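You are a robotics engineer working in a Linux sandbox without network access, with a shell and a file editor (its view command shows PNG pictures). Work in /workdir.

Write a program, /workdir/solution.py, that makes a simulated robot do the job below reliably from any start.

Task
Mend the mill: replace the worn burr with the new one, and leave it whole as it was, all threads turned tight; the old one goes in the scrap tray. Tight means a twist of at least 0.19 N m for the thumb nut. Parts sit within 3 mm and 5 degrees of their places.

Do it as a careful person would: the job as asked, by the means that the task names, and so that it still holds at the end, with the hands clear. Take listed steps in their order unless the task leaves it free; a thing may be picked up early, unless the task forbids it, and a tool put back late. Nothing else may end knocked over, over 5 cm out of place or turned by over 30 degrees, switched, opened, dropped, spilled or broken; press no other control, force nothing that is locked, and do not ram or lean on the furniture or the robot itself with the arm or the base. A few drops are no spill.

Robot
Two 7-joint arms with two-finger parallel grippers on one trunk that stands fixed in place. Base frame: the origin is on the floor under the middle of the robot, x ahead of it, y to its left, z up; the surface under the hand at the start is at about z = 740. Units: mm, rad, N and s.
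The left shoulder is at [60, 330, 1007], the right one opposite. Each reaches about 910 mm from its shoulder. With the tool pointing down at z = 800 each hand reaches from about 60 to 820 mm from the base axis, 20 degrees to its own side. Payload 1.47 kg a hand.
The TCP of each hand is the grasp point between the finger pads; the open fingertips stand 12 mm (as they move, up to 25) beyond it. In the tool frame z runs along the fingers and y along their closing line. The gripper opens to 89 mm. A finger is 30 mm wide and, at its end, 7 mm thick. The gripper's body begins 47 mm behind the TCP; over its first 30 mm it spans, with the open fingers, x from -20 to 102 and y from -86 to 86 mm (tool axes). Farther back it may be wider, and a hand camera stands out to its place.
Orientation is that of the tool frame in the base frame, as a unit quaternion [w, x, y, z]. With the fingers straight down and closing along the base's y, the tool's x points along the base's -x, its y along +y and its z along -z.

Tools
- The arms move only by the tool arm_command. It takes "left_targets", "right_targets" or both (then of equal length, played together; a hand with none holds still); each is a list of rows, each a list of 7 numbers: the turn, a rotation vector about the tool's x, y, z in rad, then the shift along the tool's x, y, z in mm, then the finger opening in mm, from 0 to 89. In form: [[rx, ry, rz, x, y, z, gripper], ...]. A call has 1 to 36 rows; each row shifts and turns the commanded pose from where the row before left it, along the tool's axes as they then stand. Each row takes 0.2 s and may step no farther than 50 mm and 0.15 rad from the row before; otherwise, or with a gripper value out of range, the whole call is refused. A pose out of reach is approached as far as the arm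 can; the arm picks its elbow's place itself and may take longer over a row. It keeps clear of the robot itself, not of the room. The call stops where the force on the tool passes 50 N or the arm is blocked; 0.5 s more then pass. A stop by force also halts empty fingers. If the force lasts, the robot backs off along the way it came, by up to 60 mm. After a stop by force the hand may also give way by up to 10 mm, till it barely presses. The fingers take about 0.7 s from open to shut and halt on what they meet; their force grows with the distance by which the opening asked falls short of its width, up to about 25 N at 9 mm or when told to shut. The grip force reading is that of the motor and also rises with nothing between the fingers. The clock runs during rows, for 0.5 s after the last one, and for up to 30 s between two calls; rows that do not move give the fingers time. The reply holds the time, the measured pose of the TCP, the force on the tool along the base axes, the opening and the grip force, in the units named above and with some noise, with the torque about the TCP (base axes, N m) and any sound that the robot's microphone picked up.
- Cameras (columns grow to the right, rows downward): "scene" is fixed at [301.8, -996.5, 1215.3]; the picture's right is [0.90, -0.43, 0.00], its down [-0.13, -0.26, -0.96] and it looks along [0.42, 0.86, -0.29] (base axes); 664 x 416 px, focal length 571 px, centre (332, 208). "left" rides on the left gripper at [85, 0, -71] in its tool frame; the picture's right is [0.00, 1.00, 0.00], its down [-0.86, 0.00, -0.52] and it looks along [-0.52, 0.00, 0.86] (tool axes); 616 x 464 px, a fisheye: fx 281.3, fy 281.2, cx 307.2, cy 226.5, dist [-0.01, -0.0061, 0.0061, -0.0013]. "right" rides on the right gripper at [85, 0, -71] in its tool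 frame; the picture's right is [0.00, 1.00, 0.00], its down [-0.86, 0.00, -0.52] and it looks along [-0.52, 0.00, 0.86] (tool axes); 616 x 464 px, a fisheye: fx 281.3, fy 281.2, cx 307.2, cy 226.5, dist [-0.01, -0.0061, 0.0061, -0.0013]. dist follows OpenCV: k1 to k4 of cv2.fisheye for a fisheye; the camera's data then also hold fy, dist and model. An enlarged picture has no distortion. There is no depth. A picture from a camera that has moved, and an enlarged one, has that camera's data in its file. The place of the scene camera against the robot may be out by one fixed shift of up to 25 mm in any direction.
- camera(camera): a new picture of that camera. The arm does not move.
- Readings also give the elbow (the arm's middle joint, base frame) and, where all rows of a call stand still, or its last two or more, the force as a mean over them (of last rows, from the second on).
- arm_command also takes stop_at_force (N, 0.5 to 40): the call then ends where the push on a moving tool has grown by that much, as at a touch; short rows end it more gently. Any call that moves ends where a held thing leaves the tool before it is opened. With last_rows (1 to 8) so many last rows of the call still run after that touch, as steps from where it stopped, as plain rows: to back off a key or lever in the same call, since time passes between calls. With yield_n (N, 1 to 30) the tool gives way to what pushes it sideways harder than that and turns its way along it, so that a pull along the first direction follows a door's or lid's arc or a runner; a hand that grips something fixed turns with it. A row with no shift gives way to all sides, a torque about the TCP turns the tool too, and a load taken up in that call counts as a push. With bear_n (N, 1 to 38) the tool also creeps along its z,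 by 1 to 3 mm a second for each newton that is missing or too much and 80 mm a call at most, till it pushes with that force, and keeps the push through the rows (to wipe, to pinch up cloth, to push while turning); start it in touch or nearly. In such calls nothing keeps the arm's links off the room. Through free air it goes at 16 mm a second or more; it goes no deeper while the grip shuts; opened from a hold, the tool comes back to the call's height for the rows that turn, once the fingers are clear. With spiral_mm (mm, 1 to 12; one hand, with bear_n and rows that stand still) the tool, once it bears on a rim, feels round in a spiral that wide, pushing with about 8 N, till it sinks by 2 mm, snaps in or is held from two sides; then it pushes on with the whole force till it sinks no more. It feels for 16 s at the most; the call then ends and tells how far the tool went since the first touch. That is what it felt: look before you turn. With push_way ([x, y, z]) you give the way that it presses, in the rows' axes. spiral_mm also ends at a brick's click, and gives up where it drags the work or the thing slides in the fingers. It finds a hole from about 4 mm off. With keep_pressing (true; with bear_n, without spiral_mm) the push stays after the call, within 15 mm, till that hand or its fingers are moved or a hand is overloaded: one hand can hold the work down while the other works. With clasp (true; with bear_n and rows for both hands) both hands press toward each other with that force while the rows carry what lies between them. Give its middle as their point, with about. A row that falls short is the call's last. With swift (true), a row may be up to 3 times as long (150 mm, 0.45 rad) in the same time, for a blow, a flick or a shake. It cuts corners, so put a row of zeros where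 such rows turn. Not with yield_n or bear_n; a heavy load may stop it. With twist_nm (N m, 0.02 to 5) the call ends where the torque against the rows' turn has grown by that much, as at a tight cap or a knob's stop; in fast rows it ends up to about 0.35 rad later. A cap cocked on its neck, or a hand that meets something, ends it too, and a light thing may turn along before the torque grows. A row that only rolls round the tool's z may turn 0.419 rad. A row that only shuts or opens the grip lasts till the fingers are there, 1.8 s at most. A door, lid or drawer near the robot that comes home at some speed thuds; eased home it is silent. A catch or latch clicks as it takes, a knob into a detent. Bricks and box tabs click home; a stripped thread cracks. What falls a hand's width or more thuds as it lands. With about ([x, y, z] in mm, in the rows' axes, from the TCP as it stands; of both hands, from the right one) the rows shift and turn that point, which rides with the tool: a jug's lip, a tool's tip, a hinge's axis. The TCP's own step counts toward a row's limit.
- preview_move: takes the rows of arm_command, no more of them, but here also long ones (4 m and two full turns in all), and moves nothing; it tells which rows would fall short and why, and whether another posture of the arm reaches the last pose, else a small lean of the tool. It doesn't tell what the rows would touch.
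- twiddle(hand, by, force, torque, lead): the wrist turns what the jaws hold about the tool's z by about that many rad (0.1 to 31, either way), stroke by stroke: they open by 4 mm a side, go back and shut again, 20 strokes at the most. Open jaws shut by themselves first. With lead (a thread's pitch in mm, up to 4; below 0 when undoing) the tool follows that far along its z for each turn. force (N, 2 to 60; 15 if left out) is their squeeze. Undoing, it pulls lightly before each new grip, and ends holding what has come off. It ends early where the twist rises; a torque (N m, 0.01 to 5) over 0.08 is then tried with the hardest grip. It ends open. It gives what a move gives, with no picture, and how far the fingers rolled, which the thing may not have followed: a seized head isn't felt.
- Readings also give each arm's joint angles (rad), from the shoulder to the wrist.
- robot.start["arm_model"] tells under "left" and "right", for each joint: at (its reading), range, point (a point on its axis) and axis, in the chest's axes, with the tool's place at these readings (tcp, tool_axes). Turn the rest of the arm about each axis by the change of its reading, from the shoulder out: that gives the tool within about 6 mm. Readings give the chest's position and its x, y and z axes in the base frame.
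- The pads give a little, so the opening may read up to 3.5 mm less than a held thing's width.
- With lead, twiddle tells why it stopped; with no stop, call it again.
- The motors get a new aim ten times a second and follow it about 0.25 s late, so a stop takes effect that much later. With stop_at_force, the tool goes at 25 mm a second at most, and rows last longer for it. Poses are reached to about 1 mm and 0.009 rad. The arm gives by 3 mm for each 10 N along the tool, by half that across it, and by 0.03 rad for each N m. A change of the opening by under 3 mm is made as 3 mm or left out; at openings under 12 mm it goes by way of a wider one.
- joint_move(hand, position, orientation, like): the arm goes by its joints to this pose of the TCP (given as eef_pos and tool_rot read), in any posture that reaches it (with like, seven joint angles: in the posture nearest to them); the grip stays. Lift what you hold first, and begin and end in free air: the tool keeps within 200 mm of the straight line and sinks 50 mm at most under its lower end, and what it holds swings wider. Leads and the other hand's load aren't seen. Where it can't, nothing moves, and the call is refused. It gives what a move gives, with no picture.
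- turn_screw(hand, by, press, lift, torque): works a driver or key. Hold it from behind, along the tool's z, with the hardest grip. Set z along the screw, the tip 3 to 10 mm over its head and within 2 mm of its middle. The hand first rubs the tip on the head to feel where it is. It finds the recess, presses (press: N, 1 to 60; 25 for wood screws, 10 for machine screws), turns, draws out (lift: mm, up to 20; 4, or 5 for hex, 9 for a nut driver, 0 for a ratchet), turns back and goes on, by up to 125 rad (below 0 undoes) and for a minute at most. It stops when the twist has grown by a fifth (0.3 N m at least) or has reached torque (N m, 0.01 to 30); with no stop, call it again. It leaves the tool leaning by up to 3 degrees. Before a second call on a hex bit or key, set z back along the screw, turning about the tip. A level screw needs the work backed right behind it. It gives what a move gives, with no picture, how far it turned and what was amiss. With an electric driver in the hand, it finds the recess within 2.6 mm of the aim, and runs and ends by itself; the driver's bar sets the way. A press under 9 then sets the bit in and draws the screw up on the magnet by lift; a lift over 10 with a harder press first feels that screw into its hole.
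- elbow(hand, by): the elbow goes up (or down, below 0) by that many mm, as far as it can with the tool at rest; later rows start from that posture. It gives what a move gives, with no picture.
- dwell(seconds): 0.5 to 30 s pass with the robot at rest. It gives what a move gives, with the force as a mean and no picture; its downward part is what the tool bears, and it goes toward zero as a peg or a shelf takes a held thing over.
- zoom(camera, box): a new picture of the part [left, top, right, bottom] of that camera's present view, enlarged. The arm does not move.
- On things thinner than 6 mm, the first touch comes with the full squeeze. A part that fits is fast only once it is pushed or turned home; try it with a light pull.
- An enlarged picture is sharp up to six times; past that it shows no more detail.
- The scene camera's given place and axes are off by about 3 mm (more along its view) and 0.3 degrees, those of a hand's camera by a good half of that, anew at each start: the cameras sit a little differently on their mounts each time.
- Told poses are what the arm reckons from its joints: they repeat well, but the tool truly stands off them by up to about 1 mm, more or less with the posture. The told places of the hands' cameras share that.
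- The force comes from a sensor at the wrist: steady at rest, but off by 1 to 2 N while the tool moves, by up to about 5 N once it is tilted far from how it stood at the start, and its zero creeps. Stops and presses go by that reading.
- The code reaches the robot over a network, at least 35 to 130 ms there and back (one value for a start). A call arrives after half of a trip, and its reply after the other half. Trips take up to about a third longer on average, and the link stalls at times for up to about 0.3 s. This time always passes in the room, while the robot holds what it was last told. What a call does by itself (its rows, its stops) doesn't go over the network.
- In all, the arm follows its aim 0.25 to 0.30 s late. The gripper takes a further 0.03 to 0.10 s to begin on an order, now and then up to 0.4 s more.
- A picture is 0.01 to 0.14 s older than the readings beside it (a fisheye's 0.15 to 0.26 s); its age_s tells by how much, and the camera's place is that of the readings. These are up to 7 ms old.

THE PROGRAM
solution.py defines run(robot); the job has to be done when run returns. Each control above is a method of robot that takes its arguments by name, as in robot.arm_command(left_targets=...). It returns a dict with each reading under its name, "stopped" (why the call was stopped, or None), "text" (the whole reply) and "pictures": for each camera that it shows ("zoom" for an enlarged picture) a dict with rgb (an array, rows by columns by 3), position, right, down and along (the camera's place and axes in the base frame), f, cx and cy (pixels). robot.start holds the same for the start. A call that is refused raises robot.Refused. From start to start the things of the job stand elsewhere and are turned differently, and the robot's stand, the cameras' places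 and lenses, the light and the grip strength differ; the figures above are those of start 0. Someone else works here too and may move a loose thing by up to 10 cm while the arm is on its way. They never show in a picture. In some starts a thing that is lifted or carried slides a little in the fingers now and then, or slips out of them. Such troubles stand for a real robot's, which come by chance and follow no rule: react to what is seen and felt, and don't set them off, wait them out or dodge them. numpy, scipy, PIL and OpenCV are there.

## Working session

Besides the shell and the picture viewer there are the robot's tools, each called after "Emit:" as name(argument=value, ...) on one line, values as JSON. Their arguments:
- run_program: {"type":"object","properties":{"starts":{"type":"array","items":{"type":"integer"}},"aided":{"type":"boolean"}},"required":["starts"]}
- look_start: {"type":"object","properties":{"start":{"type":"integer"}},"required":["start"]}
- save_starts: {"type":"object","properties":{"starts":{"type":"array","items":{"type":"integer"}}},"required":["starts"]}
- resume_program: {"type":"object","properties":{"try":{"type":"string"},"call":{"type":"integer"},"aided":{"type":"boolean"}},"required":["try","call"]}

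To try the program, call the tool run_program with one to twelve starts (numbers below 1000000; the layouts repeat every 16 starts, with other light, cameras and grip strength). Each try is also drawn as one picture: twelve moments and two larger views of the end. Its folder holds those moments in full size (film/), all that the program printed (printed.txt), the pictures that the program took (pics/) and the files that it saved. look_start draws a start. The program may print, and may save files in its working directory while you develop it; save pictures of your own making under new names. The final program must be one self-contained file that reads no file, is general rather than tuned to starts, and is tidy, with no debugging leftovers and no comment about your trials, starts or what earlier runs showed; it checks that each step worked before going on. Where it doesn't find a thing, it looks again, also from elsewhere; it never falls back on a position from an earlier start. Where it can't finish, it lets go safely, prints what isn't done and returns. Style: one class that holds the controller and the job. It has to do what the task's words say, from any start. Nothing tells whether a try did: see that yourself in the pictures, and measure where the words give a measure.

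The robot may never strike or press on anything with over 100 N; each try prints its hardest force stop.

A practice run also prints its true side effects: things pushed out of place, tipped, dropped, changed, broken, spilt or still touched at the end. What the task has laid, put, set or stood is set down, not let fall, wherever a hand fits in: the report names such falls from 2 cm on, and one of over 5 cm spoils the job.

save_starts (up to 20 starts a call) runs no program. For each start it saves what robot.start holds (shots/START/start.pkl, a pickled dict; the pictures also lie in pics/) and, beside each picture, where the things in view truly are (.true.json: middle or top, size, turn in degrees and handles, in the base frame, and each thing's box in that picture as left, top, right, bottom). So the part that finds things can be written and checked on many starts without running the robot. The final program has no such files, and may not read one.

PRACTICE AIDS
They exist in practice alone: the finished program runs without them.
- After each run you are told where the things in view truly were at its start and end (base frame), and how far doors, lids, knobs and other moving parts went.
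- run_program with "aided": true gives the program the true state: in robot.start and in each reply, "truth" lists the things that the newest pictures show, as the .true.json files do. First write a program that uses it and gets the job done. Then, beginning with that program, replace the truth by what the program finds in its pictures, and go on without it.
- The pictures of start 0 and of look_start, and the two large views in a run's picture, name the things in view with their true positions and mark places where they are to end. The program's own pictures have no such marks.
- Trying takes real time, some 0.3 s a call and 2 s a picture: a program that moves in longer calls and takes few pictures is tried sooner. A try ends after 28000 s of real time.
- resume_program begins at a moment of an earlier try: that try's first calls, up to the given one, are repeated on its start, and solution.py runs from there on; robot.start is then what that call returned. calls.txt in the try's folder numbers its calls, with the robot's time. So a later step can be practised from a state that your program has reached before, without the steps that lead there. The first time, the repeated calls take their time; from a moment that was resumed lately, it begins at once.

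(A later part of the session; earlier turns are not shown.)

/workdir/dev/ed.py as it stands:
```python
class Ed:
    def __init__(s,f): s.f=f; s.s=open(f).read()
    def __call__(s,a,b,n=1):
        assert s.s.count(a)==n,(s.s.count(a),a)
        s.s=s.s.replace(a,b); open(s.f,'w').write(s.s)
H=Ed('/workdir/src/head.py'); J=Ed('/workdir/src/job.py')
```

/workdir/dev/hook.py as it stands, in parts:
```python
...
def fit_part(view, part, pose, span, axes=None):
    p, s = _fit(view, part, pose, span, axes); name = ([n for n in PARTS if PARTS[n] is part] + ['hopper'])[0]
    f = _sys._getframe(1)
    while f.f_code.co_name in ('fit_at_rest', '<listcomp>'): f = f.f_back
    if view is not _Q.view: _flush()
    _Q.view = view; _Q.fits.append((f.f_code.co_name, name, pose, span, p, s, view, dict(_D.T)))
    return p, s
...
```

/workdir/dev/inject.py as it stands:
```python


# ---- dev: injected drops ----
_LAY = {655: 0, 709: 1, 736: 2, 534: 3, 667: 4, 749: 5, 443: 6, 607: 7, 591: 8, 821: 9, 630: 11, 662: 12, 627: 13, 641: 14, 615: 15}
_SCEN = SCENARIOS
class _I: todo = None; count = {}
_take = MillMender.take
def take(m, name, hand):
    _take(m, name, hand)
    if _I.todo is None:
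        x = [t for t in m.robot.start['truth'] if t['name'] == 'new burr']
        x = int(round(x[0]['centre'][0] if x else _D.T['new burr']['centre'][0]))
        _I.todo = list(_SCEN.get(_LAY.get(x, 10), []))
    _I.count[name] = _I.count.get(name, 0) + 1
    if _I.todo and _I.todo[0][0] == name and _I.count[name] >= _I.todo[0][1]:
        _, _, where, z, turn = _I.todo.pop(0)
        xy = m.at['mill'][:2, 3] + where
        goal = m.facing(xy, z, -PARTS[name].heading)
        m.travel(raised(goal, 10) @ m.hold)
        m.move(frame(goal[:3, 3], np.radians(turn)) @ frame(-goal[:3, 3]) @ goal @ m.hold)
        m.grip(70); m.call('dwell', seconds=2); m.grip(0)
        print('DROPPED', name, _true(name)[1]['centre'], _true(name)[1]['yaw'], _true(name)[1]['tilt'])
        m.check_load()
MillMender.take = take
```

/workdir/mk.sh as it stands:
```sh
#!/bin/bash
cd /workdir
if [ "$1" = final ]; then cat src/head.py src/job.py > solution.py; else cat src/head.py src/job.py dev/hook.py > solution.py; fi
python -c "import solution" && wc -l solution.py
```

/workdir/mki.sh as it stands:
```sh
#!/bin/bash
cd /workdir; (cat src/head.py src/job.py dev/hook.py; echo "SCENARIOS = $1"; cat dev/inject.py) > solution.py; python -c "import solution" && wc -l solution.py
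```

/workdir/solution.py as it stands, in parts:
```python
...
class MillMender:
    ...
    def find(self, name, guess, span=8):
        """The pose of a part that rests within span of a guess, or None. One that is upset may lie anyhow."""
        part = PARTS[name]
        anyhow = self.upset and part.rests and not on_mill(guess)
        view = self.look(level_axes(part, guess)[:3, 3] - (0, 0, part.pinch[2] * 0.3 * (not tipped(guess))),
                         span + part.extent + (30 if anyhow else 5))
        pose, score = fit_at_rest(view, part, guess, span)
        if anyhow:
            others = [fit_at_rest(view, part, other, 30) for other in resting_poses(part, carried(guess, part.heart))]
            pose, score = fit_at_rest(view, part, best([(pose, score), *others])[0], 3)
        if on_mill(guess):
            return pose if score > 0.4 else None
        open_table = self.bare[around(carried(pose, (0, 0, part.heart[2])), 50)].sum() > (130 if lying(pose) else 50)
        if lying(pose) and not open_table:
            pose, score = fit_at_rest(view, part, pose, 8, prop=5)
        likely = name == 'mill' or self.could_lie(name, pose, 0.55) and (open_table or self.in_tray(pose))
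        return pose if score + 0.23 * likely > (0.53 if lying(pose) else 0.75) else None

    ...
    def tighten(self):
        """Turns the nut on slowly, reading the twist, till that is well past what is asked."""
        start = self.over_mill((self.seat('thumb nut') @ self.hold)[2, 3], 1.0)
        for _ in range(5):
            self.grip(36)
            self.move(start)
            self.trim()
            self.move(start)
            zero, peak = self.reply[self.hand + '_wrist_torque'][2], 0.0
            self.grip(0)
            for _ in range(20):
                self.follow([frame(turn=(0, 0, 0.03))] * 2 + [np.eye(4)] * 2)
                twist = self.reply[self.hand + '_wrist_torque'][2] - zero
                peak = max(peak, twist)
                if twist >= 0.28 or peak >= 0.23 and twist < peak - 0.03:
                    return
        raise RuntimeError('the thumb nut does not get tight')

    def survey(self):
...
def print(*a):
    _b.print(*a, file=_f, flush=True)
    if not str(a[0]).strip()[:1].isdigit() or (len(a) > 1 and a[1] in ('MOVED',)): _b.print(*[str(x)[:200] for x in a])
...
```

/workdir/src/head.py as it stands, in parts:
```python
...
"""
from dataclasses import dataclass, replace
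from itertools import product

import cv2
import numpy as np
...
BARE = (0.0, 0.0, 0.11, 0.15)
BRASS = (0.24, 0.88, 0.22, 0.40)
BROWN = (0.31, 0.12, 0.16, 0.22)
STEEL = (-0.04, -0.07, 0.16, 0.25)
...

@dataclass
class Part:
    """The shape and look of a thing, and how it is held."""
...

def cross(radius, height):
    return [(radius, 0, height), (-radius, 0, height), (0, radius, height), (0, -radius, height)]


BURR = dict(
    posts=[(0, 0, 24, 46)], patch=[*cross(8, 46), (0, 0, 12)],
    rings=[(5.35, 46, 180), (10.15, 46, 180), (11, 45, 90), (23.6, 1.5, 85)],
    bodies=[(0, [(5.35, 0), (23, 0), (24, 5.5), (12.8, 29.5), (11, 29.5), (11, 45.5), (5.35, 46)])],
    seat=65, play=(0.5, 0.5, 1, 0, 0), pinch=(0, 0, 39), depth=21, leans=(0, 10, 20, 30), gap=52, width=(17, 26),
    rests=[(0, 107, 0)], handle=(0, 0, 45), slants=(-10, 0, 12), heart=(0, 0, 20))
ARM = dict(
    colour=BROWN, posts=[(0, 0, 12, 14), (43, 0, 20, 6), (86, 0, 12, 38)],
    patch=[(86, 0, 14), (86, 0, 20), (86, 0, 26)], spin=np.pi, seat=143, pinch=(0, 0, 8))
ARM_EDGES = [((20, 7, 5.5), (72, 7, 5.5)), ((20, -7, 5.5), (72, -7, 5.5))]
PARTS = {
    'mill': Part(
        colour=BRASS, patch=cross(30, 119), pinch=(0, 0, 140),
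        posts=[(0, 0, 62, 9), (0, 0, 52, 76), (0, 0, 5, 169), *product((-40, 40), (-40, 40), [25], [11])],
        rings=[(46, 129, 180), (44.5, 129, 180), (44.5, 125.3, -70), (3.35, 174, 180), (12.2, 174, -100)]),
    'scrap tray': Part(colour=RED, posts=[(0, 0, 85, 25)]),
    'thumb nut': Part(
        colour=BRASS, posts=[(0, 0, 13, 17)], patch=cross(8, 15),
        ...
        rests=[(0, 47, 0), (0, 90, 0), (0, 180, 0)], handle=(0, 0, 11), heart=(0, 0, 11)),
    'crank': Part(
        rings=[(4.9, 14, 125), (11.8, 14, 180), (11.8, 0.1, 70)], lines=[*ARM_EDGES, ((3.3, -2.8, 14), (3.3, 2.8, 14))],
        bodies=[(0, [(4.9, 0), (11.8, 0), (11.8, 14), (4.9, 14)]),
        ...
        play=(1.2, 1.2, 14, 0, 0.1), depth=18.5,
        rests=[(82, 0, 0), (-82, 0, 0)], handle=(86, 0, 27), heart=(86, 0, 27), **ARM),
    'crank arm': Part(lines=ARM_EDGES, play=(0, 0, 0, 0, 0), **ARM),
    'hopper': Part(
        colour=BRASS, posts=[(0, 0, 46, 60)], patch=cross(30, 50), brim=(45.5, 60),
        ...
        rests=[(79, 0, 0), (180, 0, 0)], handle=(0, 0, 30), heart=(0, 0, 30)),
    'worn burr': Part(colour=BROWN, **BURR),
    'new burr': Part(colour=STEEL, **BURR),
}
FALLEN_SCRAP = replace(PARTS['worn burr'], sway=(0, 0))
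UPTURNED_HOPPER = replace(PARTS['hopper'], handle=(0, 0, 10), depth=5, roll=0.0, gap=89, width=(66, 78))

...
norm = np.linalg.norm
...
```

```bash
cd /workdir; rm -rf src_v4; cp -r src src_v4; cat > dev/p6.py <<'EOF'
from ed import *
s=H.s
a=s.index('\n@dataclass'); b=s.index('def cross(')
H(s[a:b], '''# The traits of a thing, with their usual values.
TRAITS = dict(
    colour=BARE,
    posts=(),                       # upright cylinders that enclose it: x, y, radius, height
    patch=(),                       # points that show the colour
    rings=(),                       # round edges seen from above: radius, height, half arc (below 0: far side), lobes
    lines=(),                       # straight edges
    brim=(0, 0),                    # radius and height of a top that hides the edges under it
    bodies=(),                      # its round bodies: x, and the corners (radius, height) of a cut, anticlockwise
    heart=(0, 0, 0),                # the middle of what shows its colour
    spin=0.0,                       # how far it can turn about its bore before it looks the same
    seat=0.0,                       # the height of its foot on the mill
    play=(0.5, 0.5, 8, 0, 0),       # how far it may shift and tilt there
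    slack=(9, 1.5, 9, 0, 0.35),     # how far it may shift and tilt in the fingers
    pinch=(0, 0, 0),                # where the pads meet it
    depth=0.0,                      # how far beyond the TCP that is
    roll=0.0,                       # the hand's sideways lean
    heading=np.pi / 2,              # the hand's usual yaw, toward its own side
    leans=(0,),                     # the forward leans of the hand that the hold allows, in degrees
    gap=48,                         # the opening that leaves it in view
    width=(20, 28),                 # the opening in a good hold
    rests=(),                       # the turns in which it can lie after a fall, in degrees
    handle=(0, 0, 0),               # where the pads meet it then
    slants=(-20, -10, 0, 15, 30),   # the leans of the hand that take it deep enough there, in degrees
    sway=(-20, 62))                 # the leans that the hand may take to stand it up again, in degrees


def thing(kind=(), **traits):
    """The shape and look of a thing and how it is held; snug is the opening in which the fingers go round it."""
    part = SimpleNamespace(**{**TRAITS, **dict(kind), **traits})
    part.radius, part.extent = part.posts[0][2], max(x + radius for x, _, radius, _ in part.posts)
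    part.snug = part.width[1] + 11
    return part


''')
H("from dataclasses import dataclass, replace\nfrom itertools import product\n", "from itertools import product\nfrom types import SimpleNamespace\n")
H("""    'mill': Part(""", """    'mill': thing(""")
H("'scrap tray': Part(", "'scrap tray': thing(")
H("'thumb nut': Part(", "'thumb nut': thing(")
H("""    'crank': Part(
        rings=""", """    'crank': thing(
        ARM,
        rings=""")
H("heart=(86, 0, 27), **ARM),", "heart=(86, 0, 27)),")
H("'crank arm': Part(lines=ARM_EDGES, play=(0, 0, 0, 0, 0), **ARM),", "'crank arm': thing(ARM, lines=ARM_EDGES, play=(0, 0, 0, 0, 0)),")
s=H.s; a=s.index("    'hopper': Part("); b=s.index("    'worn burr': Part(")
hop=s[a:b]
H(hop, "    'hopper': thing(HOPPER),\n")
H("ARM = dict(\n", """HOPPER = dict(
    colour=BRASS, posts=[(0, 0, 46, 60)], patch=cross(30, 50), brim=(45.5, 60),
    rings=[(46, 60, 180), (44.5, 60, 180), (44.5, 56.3, -80), (46, 56, 60), (37, 8, 60), (37, 12, 90), (28, 14, 60)],
    bodies=[(0, [(25, 0), (29, 0), (29, 8), (37, 8), (37, 12), (28, 14), (46, 56), (46, 60), (44.5, 60)])],
    seat=69, play=(8, 8, 0, 0, 0), slack=(8, 8, 8, 0.2, 0.2), pinch=(0, 43, 58), depth=3,
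    roll=np.radians(38), heading=np.radians(170), gap=26, width=(4, 13),
    rests=[(79, 0, 0), (180, 0, 0)], handle=(0, 0, 30), heart=(0, 0, 30))
ARM = dict(
""")
H("Part(colour=BROWN, **BURR)", "thing(BURR, colour=BROWN)")
H("Part(colour=STEEL, **BURR)", "thing(BURR, colour=STEEL)")
H("replace(PARTS['worn burr'], sway=(0, 0))", "thing(BURR, colour=BROWN, sway=(0, 0))")
H("replace(PARTS['hopper'], handle", "thing(HOPPER, handle")
J("return pose if score > 0.4 else None", "return pose if score > 0.35 else None")
J("""                if twist >= 0.28 or peak >= 0.23 and twist < peak - 0.03:
                    return
""", """                if twist >= 0.28 or peak >= 0.23 and twist < peak - 0.03:
                    print(f'The thumb nut is tightened to {peak:.2f} N m.')
                    return
""")
EOF
cd dev && python p6.py; cd ..; ./mk.sh final; awk 'length>120' solution.py; python - <<'EOF'
import importlib.util, dataclasses, numpy as np
def load(p,n):
    s=importlib.util.spec_from_file_location(n,p); m=importlib.util.module_from_spec(s); import sys; sys.modules[n]=m; s.loader.exec_module(m); return m
a=load('src_v4/head.py','old'); b=load('src/head.py','new')
A=dict(a.PARTS,f=a.FALLEN_SCRAP,u=a.UPTURNED_HOPPER); B=dict(b.PARTS,f=b.FALLEN_SCRAP,u=b.UPTURNED_HOPPER)
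for k in A:
    for f in list(vars(A[k]))+['snug','radius','extent']:
        assert repr(getattr(A[k],f))==repr(getattr(B[k],f)),(k,f)
print('same')
import ast,re
src=open('solution.py').read(); t=ast.parse(src)
names=[n.name for n in ast.walk(t) if isinstance(n,ast.FunctionDef)]+[x.id for n in t.body if isinstance(n,ast.Assign) for x in n.targets if isinstance(x,ast.Name)]+list(b.TRAITS)
print([n for n in names if len(re.findall(r'\b'+n+r'\b',src))<2])
for fn in ast.walk(t):
    if isinstance(fn,ast.FunctionDef):
        st={x.id for x in ast.walk(fn) if isinstance(x,ast.Name) and isinstance(x.ctx,ast.Store)}|{x.arg for x in fn.args.args}
        ld={x.id for x in ast.walk(fn) if isinstance(x,ast.Name) and isinstance(x.ctx,ast.Load)}
        if st-ld-{'_','self'}: print(fn.name,st-ld)
EOF
sed -n 1,125p solution.py
```

```text
1292 solution.py
same
['__init__']
"""Mends a hand mill: takes it apart, swaps the worn burr for the new one and builds it up again.

Poses are 4 x 4 matrices in the base frame (mm, rad). A part's pose lies at the middle of its foot, with z
along its bore. Parts are found, on the table and in the fingers, by fitting their edges to the hand cameras'
pictures. A LookupError means that a part is not where it should be, and the step is tried again;
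a RuntimeError ends the job.
"""
from itertools import product
from types import SimpleNamespace

import cv2
import numpy as np
from scipy.optimize import least_squares
from scipy.spatial.transform import Rotation

TABLE = 740.0
ABOVE_MILL = TABLE + 183
LOOKOUT = TABLE + 300
GRID = np.dstack([*np.mgrid[150:1050:5, -750:750:5], np.full((180, 300), TABLE)])
SIDE = {'left': 1, 'right': -1}
FINGERTIP = 25                  # how far the fingers end beyond the TCP
STROKE = 2.0                    # the wrist's roll to either side in turning the nut
PITCH = 1.0                     # of the nut's thread
THREAD_START = 6.0              # the height over its seat at which the nut meets the thread
STACK = ('worn burr', 'hopper', 'crank', 'thumb nut')

# Colours as log(R/G) and log(G/B) against the table's, each with its tolerance.
BARE = (0.0, 0.0, 0.11, 0.15)
BRASS = (0.24, 0.88, 0.22, 0.40)
BROWN = (0.31, 0.12, 0.16, 0.22)
STEEL = (-0.04, -0.07, 0.16, 0.25)
RED = (0.95, -0.08, 0.65, 0.25)

# The traits of a thing, with their usual values.
TRAITS = dict(
    colour=BARE,
    posts=(),                       # upright cylinders that enclose it: x, y, radius, height
    patch=(),                       # points that show the colour
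    rings=(),                       # round edges seen from above: radius, height, half arc (below 0: far side), lobes
    lines=(),                       # straight edges
    brim=(0, 0),                    # radius and height of a top that hides the edges under it
    bodies=(),                      # its round bodies: x, and the corners (radius, height) of a cut, anticlockwise
    heart=(0, 0, 0),                # the middle of what shows its colour
    spin=0.0,                       # how far it can turn about its bore before it looks the same
    seat=0.0,                       # the height of its foot on the mill
    play=(0.5, 0.5, 8, 0, 0),       # how far it may shift and tilt there
    slack=(9, 1.5, 9, 0, 0.35),     # how far it may shift and tilt in the fingers
    pinch=(0, 0, 0),                # where the pads meet it
    depth=0.0,                      # how far beyond the TCP that is
    roll=0.0,                       # the hand's sideways lean
    heading=np.pi / 2,              # the hand's usual yaw, toward its own side
    leans=(0,),                     # the forward leans of the hand that the hold allows, in degrees
    gap=48,                         # the opening that leaves it in view
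    width=(20, 28),                 # the opening in a good hold
    rests=(),                       # the turns in which it can lie after a fall, in degrees
    handle=(0, 0, 0),               # where the pads meet it then
    slants=(-20, -10, 0, 15, 30),   # the leans of the hand that take it deep enough there, in degrees
    sway=(-20, 62))                 # the leans that the hand may take to stand it up again, in degrees


def thing(kind=(), **traits):
    """The shape and look of a thing and how it is held; snug is the opening in which the fingers go round it."""
    part = SimpleNamespace(**{**TRAITS, **dict(kind), **traits})
    part.radius, part.extent = part.posts[0][2], max(x + radius for x, _, radius, _ in part.posts)
    part.snug = part.width[1] + 11
    return part


def cross(radius, height):
    return [(radius, 0, height), (-radius, 0, height), (0, radius, height), (0, -radius, height)]


BURR = dict(
    posts=[(0, 0, 24, 46)], patch=[*cross(8, 46), (0, 0, 12)],
    rings=[(5.35, 46, 180), (10.15, 46, 180), (11, 45, 90), (23.6, 1.5, 85)],
    bodies=[(0, [(5.35, 0), (23, 0), (24, 5.5), (12.8, 29.5), (11, 29.5), (11, 45.5), (5.35, 46)])],
    seat=65, play=(0.5, 0.5, 1, 0, 0), pinch=(0, 0, 39), depth=21, leans=(0, 10, 20, 30), gap=52, width=(17, 26),
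    rests=[(0, 107, 0)], handle=(0, 0, 45), slants=(-10, 0, 12), heart=(0, 0, 20))
HOPPER = dict(
    colour=BRASS, posts=[(0, 0, 46, 60)], patch=cross(30, 50), brim=(45.5, 60),
    rings=[(46, 60, 180), (44.5, 60, 180), (44.5, 56.3, -80), (46, 56, 60), (37, 8, 60), (37, 12, 90), (28, 14, 60)],
    bodies=[(0, [(25, 0), (29, 0), (29, 8), (37, 8), (37, 12), (28, 14), (46, 56), (46, 60), (44.5, 60)])],
    seat=69, play=(8, 8, 0, 0, 0), slack=(8, 8, 8, 0.2, 0.2), pinch=(0, 43, 58), depth=3,
    roll=np.radians(38), heading=np.radians(170), gap=26, width=(4, 13),
    rests=[(79, 0, 0), (180, 0, 0)], handle=(0, 0, 30), heart=(0, 0, 30))
ARM = dict(
    colour=BROWN, posts=[(0, 0, 12, 14), (43, 0, 20, 6), (86, 0, 12, 38)],
    patch=[(86, 0, 14), (86, 0, 20), (86, 0, 26)], spin=np.pi, seat=143, pinch=(0, 0, 8))
ARM_EDGES = [((20, 7, 5.5), (72, 7, 5.5)), ((20, -7, 5.5), (72, -7, 5.5))]
PARTS = {
    'mill': thing(
        colour=BRASS, patch=cross(30, 119), pinch=(0, 0, 140),
        posts=[(0, 0, 62, 9), (0, 0, 52, 76), (0, 0, 5, 169), *product((-40, 40), (-40, 40), [25], [11])],
        rings=[(46, 129, 180), (44.5, 129, 180), (44.5, 125.3, -70), (3.35, 174, 180), (12.2, 174, -100)]),
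    'scrap tray': thing(colour=RED, posts=[(0, 0, 85, 25)]),
    'thumb nut': thing(
        colour=BRASS, posts=[(0, 0, 13, 17)], patch=cross(8, 15),
        rings=[(3.35, 17, 180), (12.12, 17, 180, 0.35), (12.6, 5.7, 70, 0.35)],
        bodies=[(0, [(3.35, 0), (8, 0), (8, 5), (12.7, 5.3), (12.7, 17), (3.35, 17)])],
        spin=0.3, seat=157, play=(0.5, 0.5, 12, 0, 0), pinch=(0, 0, 11), depth=16,
        rests=[(0, 47, 0), (0, 90, 0), (0, 180, 0)], handle=(0, 0, 11), heart=(0, 0, 11)),
    'crank': thing(
        ARM,
        rings=[(4.9, 14, 125), (11.8, 14, 180), (11.8, 0.1, 70)], lines=[*ARM_EDGES, ((3.3, -2.8, 14), (3.3, 2.8, 14))],
        bodies=[(0, [(4.9, 0), (11.8, 0), (11.8, 14), (4.9, 14)]),
                (86, [(0, 6), (7, 6), (7.5, 13), (12, 24), (12, 33), (10.5, 36.5), (7, 38), (0, 38)])],
        play=(1.2, 1.2, 14, 0, 0.1), depth=18.5,
        rests=[(82, 0, 0), (-82, 0, 0)], handle=(86, 0, 27), heart=(86, 0, 27)),
    'crank arm': thing(ARM, lines=ARM_EDGES, play=(0, 0, 0, 0, 0)),
    'hopper': thing(HOPPER),
    'worn burr': thing(BURR, colour=BROWN),
    'new burr': thing(BURR, colour=STEEL),
}
FALLEN_SCRAP = thing(BURR, colour=BROWN, sway=(0, 0))
UPTURNED_HOPPER = thing(HOPPER, handle=(0, 0, 10), depth=5, roll=0.0, gap=89, width=(66, 78))


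# Poses

inverse = np.linalg.inv
norm = np.linalg.norm


def frame(position=(0, 0, 0), turn=(0, 0, 0)):
    pose = np.eye(4)
```

```bash
cd /workdir && python - <<'EOF'
import glob,re,numpy as np
rows=[]
for f in sorted(glob.glob('runs/0[234][0-9]_*/log.txt')):
    r=f.split('/')[1]
    if r[:3] not in ('021','024','027','030','031','035','039','040','041'): continue
    L=open(f).read().split('\n')
    m=[re.search(r'mill (\S+) (\S+)',l) for l in L if ' CAL ' in l]
    if not m: continue
    mill=np.array([float(m[0][1]),float(m[0][2])])
    for i,l in enumerate(L):
        if 'not in the fingers' in l and 'DROPPED' not in L[i-1]:
            p=re.search(r' p \[([^\]]*)\]',' '.join(L[i+1:i+3]))
            if not p: continue
            p=np.array([float(x) for x in p[1].split()]); d=np.linalg.norm(p[:2]-mill)
            s=[x for x in L[max(0,i-4):i] if 'SLID' in x]
            c=re.search(r'tilt (\d+) \[([^\]]*)\]',s[-1]) if s else None
            if d<90: rows.append((l[18:28],round(d),round(p[2]),r,c and (c[1],c[2])))
for x in sorted(rows): print(x)
EOF
```

```text
('hopper is ', 45, 910, '039_start6', None)
('thumb nut ', 0, 950, '040_start14', None)
('thumb nut ', 6, 951, '041_start74', ('0', '630.0, -10.0, 911.0'))
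('worn burr ', 1, 888, '039_start4', None)
```

```bash
cd /workdir && sed -i "s/ + \['hopper'\])\[0\]/ + ['worn burr' if part is FALLEN_SCRAP else 'hopper'])[0]/" dev/hook.py && ./mki.sh "{8: [('worn burr',1,(0,-130),815,(60,0,0))], 0: [('thumb nut',1,(0,0),921,(0,0,0)), ('worn burr',1,(1,0),923,(0,0,0))], 1: [('crank',1,(0.5,0),923,(0,0,0)), ('new burr',1,(1,1),923,(0,0,0))], 2: [('hopper',1,(8,5),923,(0,0,0)), ('new burr',1,(0,1.5),923,(0,0,0))], 3: [('worn burr',1,(2,1),923,(0,0,0)), ('hopper',2,(0,16),923,(0,0,0))], 4: [('new burr',1,(0,0),923,(0,0,0)), ('crank',2,(0,0),923,(0,0,0))], 5: [('worn burr',1,(0,0),923,(0,0,0)), ('thumb nut',2,(0,0),923,(0,0,0))], 6: [('hopper',1,(-35,0),923,(0,0,0))], 7: [('crank',1,(-8,0),923,(0,0,0))], 9: [('new burr',1,(-8,-5),923,(0,0,0))], 10: [('worn burr',1,(-20,0),923,(0,0,0))], 11: [('thumb nut',1,(-3,0),923,(0,0,0))]}"
```

```text
1408 solution.py
```

Emit:
run_program(starts=[0,1,2,3,4,5,6,7,8,9,10,11], aided=true)

```text
start 0: the program ran to its end; ended at 634 s after 376 calls; force stops 0; side effects: none; picture: runs/045_start0/film.png
truly, at the start (base frame, mm): new burr middle [655.0, -271.0, 763.0], turned -21.0 degrees; brass hopper middle [680.0, -110.0, 839.0], turned -90.0 degrees; mill crank middle [680.0, -153.0, 902.0], turned -90.0 degrees; thumb nut middle [680.0, -110.0, 905.0], turned -90.0 degrees; worn burr middle [680.0, -110.0, 828.0], turned -90.0 degrees; scrap top [583.0, 268.0, 744.0], turned -121.0 degrees
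truly, at the end (base frame, mm): new burr middle [680.0, -110.0, 828.0], turned -19.0 degrees; brass hopper middle [679.0, -111.0, 839.0], turned -93.0 degrees; mill crank middle [680.0, -153.0, 902.0], turned -91.0 degrees; thumb nut middle [680.0, -110.0, 905.0], turned -99.0 degrees; worn burr middle [585.0, 267.0, 767.0], turned -89.0 degrees; scrap top [583.0, 268.0, 744.0], turned -121.0 degrees; scrap tray middle [583.0, 268.0, 752.0], turned -121.0 degrees
DROPPED thumb nut [680.0, -110.0, 911.0] -38.0 0
Trying again: the thumb nut is not in the fingers.
DROPPED worn burr [680.0, -110.0, 828.0] -84.0 0
Trying again: the worn burr is not in the fingers.
The thumb nut is tightened to 0.30 N m.
The mill is mended.

start 1: the program ran to its end; ended at 681 s after 388 calls; force stops 0; side effects: none; picture: runs/045_start1/film.png
truly, at the start (base frame, mm): new burr middle [709.0, -311.0, 763.0], turned 55.0 degrees; brass hopper middle [630.0, -110.0, 839.0], turned -90.0 degrees; mill crank middle [630.0, -153.0, 902.0], turned -90.0 degrees; thumb nut middle [630.0, -110.0, 905.0], turned -90.0 degrees; worn burr middle [630.0, -110.0, 828.0], turned -90.0 degrees; scrap top [536.0, 254.0, 744.0], turned -85.0 degrees; scrap tray middle [536.0, 254.0, 752.0], turned -85.0 degrees
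truly, at the end (base frame, mm): new burr middle [630.0, -110.0, 828.0], turned 145.0 degrees; brass hopper middle [630.0, -109.0, 839.0], turned -91.0 degrees; mill crank middle [630.0, -153.0, 902.0], turned -91.0 degrees; thumb nut middle [630.0, -110.0, 905.0], turned -17.0 degrees; worn burr middle [538.0, 256.0, 767.0], turned -90.0 degrees; scrap top [536.0, 254.0, 744.0], turned -85.0 degrees; scrap tray middle [536.0, 254.0, 752.0], turned -85.0 degrees
DROPPED crank [548.0, -201.0, 753.0] -6.0 78
Trying again: the crank is not in the fingers.
Trying again: the crank is not where it was.
DROPPED new burr [630.0, -110.0, 828.0] 145.0 0
Trying again: the new burr is not in the fingers.
The thumb nut is tightened to 0.30 N m.
The mill is mended.

start 2: the program ran to its end; ended at 2765 s after 1454 calls; force stops 0; side effects: none; picture: runs/045_start2/film.png
truly, at the start (base frame, mm): new burr middle [736.0, -70.0, 763.0], turned -176.0 degrees; brass hopper middle [630.0, -10.0, 839.0], turned -90.0 degrees; mill crank middle [630.0, -53.0, 902.0], turned -90.0 degrees; thumb nut middle [630.0, -10.0, 905.0], turned -90.0 degrees; worn burr middle [630.0, -10.0, 828.0], turned -90.0 degrees; scrap top [476.0, 398.0, 744.0], turned -76.0 degrees; scrap tray middle [476.0, 398.0, 752.0], turned -76.0 degrees
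truly, at the end (base frame, mm): new burr middle [702.0, -49.0, 768.0], turned 148.0 degrees; brass hopper middle [625.0, -201.0, 770.0], turned -120.0 degrees; mill crank middle [475.0, -143.0, 759.0], turned -90.0 degrees; thumb nut middle [474.0, 0.0, 748.0], turned -55.0 degrees; worn burr middle [473.0, 386.0, 767.0], turned -88.0 degrees; scrap top [470.0, 383.0, 744.0], turned -74.0 degrees; scrap tray middle [470.0, 383.0, 752.0], turned -74.0 degrees
DROPPED hopper [630.0, -10.0, 839.0] -119.0 0
Trying again: the hopper is not in the fingers.
Trying again: the worn burr is not in the fingers.
Trying again: the new burr is not in the fingers.
 919.9 MOVED worn burr [480.0, 398.0, 767.0] -> [473. 386. 767.] -88.0 0
 919.9 MOVED scrap [477.0, 398.0, 744.0] -> [470. 383. 744.] -74.0 None
 919.9 MOVED scrap tray [477.0, 398.0, 752.0] -> [470. 383. 752.] -74.0 0
Trying again: the new burr is not in the fingers.
Trying again: the new burr is not where it was.
Trying again: the new burr is not where it was.
Trying again: the new burr is not where it was.
Stopped: the new burr is nowhere to be seen. Not done: fit the new burr, fit the hopper, fit the crank, fit the thumb nut.

start 3: the program ran to its end; ended at 591 s after 370 calls; force stops 0; side effects: none; picture: runs/045_start3/film.png
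truly, at the start (base frame, mm): new burr middle [534.0, -170.0, 763.0], turned 54.0 degrees; brass hopper middle [630.0, -60.0, 839.0], turned -90.0 degrees; mill crank middle [630.0, -103.0, 902.0], turned -90.0 degrees; thumb nut middle [630.0, -60.0, 905.0], turned -90.0 degrees; worn burr middle [630.0, -60.0, 828.0], turned -90.0 degrees; scrap top [622.0, 381.0, 744.0], turned -87.0 degrees
truly, at the end (base frame, mm): new burr middle [630.0, -60.0, 828.0], turned 57.0 degrees; brass hopper middle [630.0, -59.0, 839.0], turned -79.0 degrees; mill crank middle [630.0, -103.0, 902.0], turned -91.0 degrees; thumb nut middle [630.0, -60.0, 905.0], turned -58.0 degrees; worn burr middle [625.0, 380.0, 767.0], turned -90.0 degrees; scrap top [622.0, 381.0, 744.0], turned -87.0 degrees; scrap tray middle [622.0, 381.0, 752.0], turned -87.0 degrees; leaflet middle [865.0, -378.0, 873.0], turned -97.0 degrees
DROPPED worn burr [630.0, -60.0, 828.0] -93.0 0
Trying again: the worn burr is not in the fingers.
DROPPED hopper [630.0, -60.0, 839.0] -80.0 0
Trying again: the hopper is not in the fingers.
The thumb nut is tightened to 0.31 N m.
The mill is mended.

start 4: the program ran to its end; ended at 644 s after 399 calls; force stops 0; side effects: none; picture: runs/045_start4/film.png
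truly, at the start (base frame, mm): new burr middle [667.0, -224.0, 763.0], turned 15.0 degrees; brass hopper middle [630.0, -10.0, 839.0], turned -90.0 degrees; mill crank middle [630.0, -53.0, 902.0], turned -90.0 degrees; thumb nut middle [630.0, -10.0, 905.0], turned -90.0 degrees; worn burr middle [630.0, -10.0, 828.0], turned -90.0 degrees; scrap top [562.0, 375.0, 744.0], turned -68.0 degrees
truly, at the end (base frame, mm): new burr middle [630.0, -10.0, 828.0], turned 18.0 degrees; brass hopper middle [629.0, -9.0, 839.0], turned -88.0 degrees; mill crank middle [630.0, -53.0, 902.0], turned -91.0 degrees; thumb nut middle [630.0, -10.0, 905.0], turned -55.0 degrees; worn burr middle [563.0, 379.0, 767.0], turned -89.0 degrees; scrap top [562.0, 375.0, 744.0], turned -68.0 degrees; scrap tray middle [562.0, 375.0, 752.0], turned -68.0 degrees; leaflet middle [873.0, -258.0, 873.0], turned -96.0 degrees
Trying again: the worn burr is not in the fingers.
DROPPED new burr [630.0, -10.0, 828.0] 18.0 0
Trying again: the new burr is not in the fingers.
DROPPED crank [629.0, -56.0, 906.0] -90.0 17
Trying again: the crank is not in the fingers.
The thumb nut is tightened to 0.29 N m.
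The mill is mended.

start 5: the program ran to its end; ended at 786 s after 446 calls; force stops 0; side effects: none; picture: runs/045_start5/film.png
truly, at the start (base frame, mm): new burr middle [749.0, -268.0, 763.0], turned 0.0 degrees; brass hopper middle [630.0, -60.0, 839.0], turned -90.0 degrees; mill crank middle [630.0, -103.0, 902.0], turned -90.0 degrees; thumb nut middle [630.0, -60.0, 905.0], turned -90.0 degrees; worn burr middle [630.0, -60.0, 828.0], turned -90.0 degrees; scrap top [596.0, 277.0, 744.0], turned -113.0 degrees
truly, at the end (base frame, mm): new burr middle [630.0, -60.0, 828.0], turned 0.0 degrees; brass hopper middle [631.0, -59.0, 839.0], turned -90.0 degrees; mill crank middle [630.0, -103.0, 902.0], turned -91.0 degrees; thumb nut middle [630.0, -60.0, 905.0], turned -160.0 degrees; worn burr middle [606.0, 298.0, 767.0], turned -99.0 degrees; scrap top [605.0, 298.0, 744.0], turned -123.0 degrees; scrap tray middle [605.0, 298.0, 752.0], turned -123.0 degrees
Trying again: the thumb nut is not in the fingers.
 131.1 MOVED thumb nut [545.0, 191.0, 770.0] -> [517. 262. 752.] 122.0 54
 131.1 MOVED scrap [596.0, 277.0, 744.0] -> [602. 298. 744.] -124.0 None
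 131.1 MOVED scrap tray [596.0, 277.0, 752.0] -> [602. 298. 752.] -124.0 0
DROPPED worn burr [630.0, -60.0, 828.0] -108.0 0
Trying again: the worn burr is not in the fingers.
DROPPED thumb nut [630.0, -60.0, 911.0] -111.0 0
Trying again: the thumb nut is not in the fingers.
The thumb nut is tightened to 0.30 N m.
The mill is mended.

start 6: the program ran to its end; ended at 1267 s after 671 calls; force stops 0; side effects: none; picture: runs/045_start6/film.png
truly, at the start (base frame, mm): new burr middle [443.0, -148.0, 763.0], turned -129.0 degrees; brass hopper middle [630.0, -60.0, 839.0], turned -90.0 degrees; mill crank middle [630.0, -103.0, 902.0], turned -90.0 degrees; thumb nut middle [630.0, -60.0, 905.0], turned -90.0 degrees; worn burr middle [630.0, -60.0, 828.0], turned -90.0 degrees; scrap top [628.0, 373.0, 744.0], turned -125.0 degrees
truly, at the end (base frame, mm): new burr middle [630.0, -60.0, 828.0], turned 18.0 degrees; brass hopper middle [630.0, -59.0, 839.0], turned 98.0 degrees; mill crank middle [630.0, -103.0, 902.0], turned -90.0 degrees; thumb nut middle [630.0, -60.0, 905.0], turned -35.0 degrees; worn burr middle [628.0, 370.0, 767.0], turned -90.0 degrees; scrap top [628.0, 373.0, 744.0], turned -125.0 degrees; scrap tray middle [628.0, 373.0, 752.0], turned -125.0 degrees; leaflet middle [827.0, -311.0, 873.0], turned -84.0 degrees
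DROPPED hopper [595.0, -62.0, 952.0] -90.0 0
Trying again: the hopper is not in the fingers.
Trying again: the hopper is not where it was.
Trying again: the hopper has swung round in the fingers.
Setting down: the hopper does not stand upright yet.
Trying again: the hopper does not stand upright yet.
Trying again: the new burr is not in the fingers.
Trying again: the new burr does not stand upright yet.
 895.3 MOVED new burr [443.0, -148.0, 763.0] -> [630. -60. 828.] 18.0 0
 895.3 MOVED brass hopper [595.0, -62.0, 952.0] -> [630. -59. 839.] 98.0 0
 895.3 MOVED mill crank [600.0, -292.0, 759.0] -> [ 630. -104.  899.] -90.0 4
 895.3 MOVED thumb nut [475.0, -25.0, 748.0] -> [419. -32. 749.] -59.0 180
 895.3 MOVED worn burr [630.0, -60.0, 828.0] -> [628. 370. 767.] -90.0 0
Trying again: the thumb nut has swung round in the fingers.
Setting down: the thumb nut is not in the fingers.
 915.5 MOVED thumb nut [300.0, 7.0, 755.0] -> [230.  20. 748.] 126.0 180
Trying again: the thumb nut does not stand upright yet.
Trying again: the thumb nut is not in the fingers.
The thumb nut is tightened to 0.30 N m.
The mill is mended.

start 7: the program ran to its end; ended at 810 s after 449 calls; force stops 0; side effects: none; picture: runs/045_start7/film.png
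truly, at the start (base frame, mm): new burr middle [607.0, -302.0, 763.0], turned -10.0 degrees; brass hopper middle [630.0, -110.0, 839.0], turned -90.0 degrees; mill crank middle [630.0, -153.0, 902.0], turned -90.0 degrees; thumb nut middle [630.0, -110.0, 905.0], turned -90.0 degrees; worn burr middle [630.0, -110.0, 828.0], turned -90.0 degrees; scrap top [619.0, 211.0, 744.0], turned -101.0 degrees
truly, at the end (base frame, mm): new burr middle [630.0, -110.0, 828.0], turned -18.0 degrees; brass hopper middle [629.0, -110.0, 839.0], turned -90.0 degrees; mill crank middle [629.0, -153.0, 902.0], turned -91.0 degrees; thumb nut middle [630.0, -110.0, 905.0], turned -31.0 degrees; worn burr middle [621.0, 210.0, 767.0], turned -67.0 degrees; scrap top [619.0, 211.0, 744.0], turned -101.0 degrees; scrap tray middle [619.0, 211.0, 752.0], turned -101.0 degrees; leaflet middle [833.0, -307.0, 873.0], turned -85.0 degrees
DROPPED crank [622.0, -309.0, 753.0] 51.0 78
Trying again: the crank is not in the fingers.
Trying again: the crank is not where it was.
 229.4 MOVED mill crank [622.0, -311.0, 753.0] -> [ 632. -317.  752.] 45.0 92
 230.6 MOVED mill crank [632.0, -317.0, 752.0] -> [ 644. -325.  752.] 31.0 90
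Trying again: the crank is not in the fingers.
Trying again: the worn burr is not in the fingers.
The thumb nut is tightened to 0.28 N m.
The mill is mended.

start 8: the program ran to its end; ended at 938 s after 500 calls; force stops 0; side effects: none; picture: runs/045_start8/film.png
truly, at the start (base frame, mm): new burr middle [591.0, -83.0, 763.0], turned 66.0 degrees; brass hopper middle [630.0, 40.0, 839.0], turned -90.0 degrees; mill crank middle [630.0, -3.0, 902.0], turned -90.0 degrees; thumb nut middle [630.0, 40.0, 905.0], turned -90.0 degrees; worn burr middle [630.0, 40.0, 828.0], turned -90.0 degrees; scrap top [431.0, 402.0, 744.0], turned -85.0 degrees
truly, at the end (base frame, mm): new burr middle [630.0, 40.0, 828.0], turned 65.0 degrees; brass hopper middle [629.0, 40.0, 839.0], turned -87.0 degrees; mill crank middle [630.0, -3.0, 902.0], turned -90.0 degrees; thumb nut middle [630.0, 40.0, 905.0], turned -61.0 degrees; worn burr middle [433.0, 398.0, 761.0], turned -139.0 degrees; scrap top [431.0, 402.0, 744.0], turned -85.0 degrees; scrap tray middle [431.0, 402.0, 752.0], turned -85.0 degrees; leaflet middle [856.0, -214.0, 873.0], turned -76.0 degrees
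DROPPED worn burr [640.0, -28.0, 761.0] 15.0 96
Trying again: the worn burr is not in the fingers.
 298.3 MOVED worn burr [637.0, -28.0, 761.0] -> [622. -28. 761.] 12.0 96
Trying again: the worn burr is not where it was.
Trying again: the worn burr is not where it was.
 479.4 MOVED worn burr [610.0, -26.0, 761.0] -> [561. -11. 761.] 10.0 96
Trying again: the fingers touched something on their way to the worn burr.
 576.8 MOVED worn burr [558.0, -14.0, 759.0] -> [509.   0. 760.] 23.0 101
The thumb nut is tightened to 0.28 N m.
The mill is mended.

start 9: the program ran to its end; ended at 916 s after 528 calls; force stops 0; side effects: none; picture: runs/045_start9/film.png
truly, at the start (base frame, mm): new burr middle [821.0, -169.0, 763.0], turned -142.0 degrees; brass hopper middle [680.0, -160.0, 839.0], turned -90.0 degrees; mill crank middle [680.0, -203.0, 902.0], turned -90.0 degrees; thumb nut middle [680.0, -160.0, 905.0], turned -90.0 degrees; worn burr middle [680.0, -160.0, 828.0], turned -90.0 degrees; scrap top [522.0, 212.0, 744.0], turned -84.0 degrees; scrap tray middle [522.0, 212.0, 752.0], turned -84.0 degrees
truly, at the end (base frame, mm): new burr middle [680.0, -160.0, 828.0], turned -161.0 degrees; brass hopper middle [679.0, -159.0, 839.0], turned -92.0 degrees; mill crank middle [680.0, -203.0, 902.0], turned -91.0 degrees; thumb nut middle [680.0, -160.0, 905.0], turned -34.0 degrees; worn burr middle [523.0, 212.0, 767.0], turned -90.0 degrees; scrap top [521.0, 212.0, 744.0], turned -85.0 degrees; scrap tray middle [521.0, 212.0, 752.0], turned -85.0 degrees; leaflet middle [889.0, -519.0, 873.0], turned -79.0 degrees
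 336.6 MOVED mill crank [524.0, -292.0, 759.0] -> [ 514. -296.  759.] -104.0 0
DROPPED new burr [718.0, -589.0, 757.0] 170.0 107
Trying again: the new burr is not in the fingers.
Trying again: the new burr is not where it was.
Trying again: the fingers touched something on their way to the new burr.
 665.8 MOVED new burr [625.0, -472.0, 772.0] -> [ 623. -481.  763.] -159.0 0
The thumb nut is tightened to 0.27 N m.
The mill is mended.

start 10: the program ran to its end; ended at 773 s after 452 calls; force stops 0; side effects: none; picture: runs/045_start10/film.png
truly, at the start (base frame, mm): new burr middle [582.0, -264.0, 763.0], turned -148.0 degrees; brass hopper middle [630.0, -10.0, 839.0], turned -90.0 degrees; mill crank middle [630.0, -53.0, 902.0], turned -90.0 degrees; thumb nut middle [630.0, -10.0, 905.0], turned -90.0 degrees; worn burr middle [630.0, -10.0, 828.0], turned -90.0 degrees; scrap top [573.0, 317.0, 744.0], turned -138.0 degrees; scrap tray middle [573.0, 317.0, 752.0], turned -138.0 degrees
truly, at the end (base frame, mm): new burr middle [630.0, -10.0, 828.0], turned 162.0 degrees; brass hopper middle [630.0, -9.0, 839.0], turned -93.0 degrees; mill crank middle [630.0, -53.0, 902.0], turned -90.0 degrees; thumb nut middle [630.0, -10.0, 905.0], turned -79.0 degrees; worn burr middle [573.0, 316.0, 767.0], turned -125.0 degrees; scrap top [573.0, 317.0, 744.0], turned -138.0 degrees; scrap tray middle [573.0, 317.0, 752.0], turned -138.0 degrees; leaflet middle [892.0, -369.0, 873.0], turned -103.0 degrees
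DROPPED worn burr [524.0, -9.0, 763.0] -63.0 0
Trying again: the worn burr is not in the fingers.
Trying again: the worn burr is not where it was.
Trying again: the new burr is not in the fingers.
 420.2 MOVED new burr [650.0, -255.0, 768.0] -> [ 652. -273.  757.] 49.0 107
Trying again: the new burr does not stand upright yet.
The thumb nut is tightened to 0.36 N m.
The mill is mended.

start 11: the program ran to its end; ended at 316 s after 203 calls; force stops 0; side effects: none; picture: runs/045_start11/film.png
truly, at the start (base frame, mm): new burr middle [630.0, -239.0, 763.0], turned -140.0 degrees; brass hopper middle [680.0, -110.0, 839.0], turned -90.0 degrees; mill crank middle [680.0, -153.0, 902.0], turned -90.0 degrees; thumb nut middle [680.0, -110.0, 905.0], turned -90.0 degrees; worn burr middle [680.0, -110.0, 828.0], turned -90.0 degrees; scrap top [603.0, 367.0, 744.0], turned -120.0 degrees
truly, at the end (base frame, mm): new burr middle [630.0, -239.0, 763.0], turned -140.0 degrees; brass hopper middle [680.0, -110.0, 839.0], turned -90.0 degrees; mill crank middle [680.0, -154.0, 899.0], turned -90.0 degrees; thumb nut middle [661.0, -108.0, 856.0], turned -97.0 degrees; worn burr middle [680.0, -110.0, 828.0], turned -90.0 degrees; scrap top [603.0, 367.0, 744.0], turned -120.0 degrees; scrap tray middle [603.0, 367.0, 752.0], turned -120.0 degrees
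DROPPED thumb nut [661.0, -108.0, 856.0] -97.0 120
Trying again: the thumb nut is not in the fingers.
Trying again: the thumb nut is not where it was.
Stopped: the thumb nut is nowhere to be seen. Not done: take off the thumb nut, take off the crank, take off the hopper, take off the worn burr, put the worn burr in the scrap tray, fit the new burr,
```

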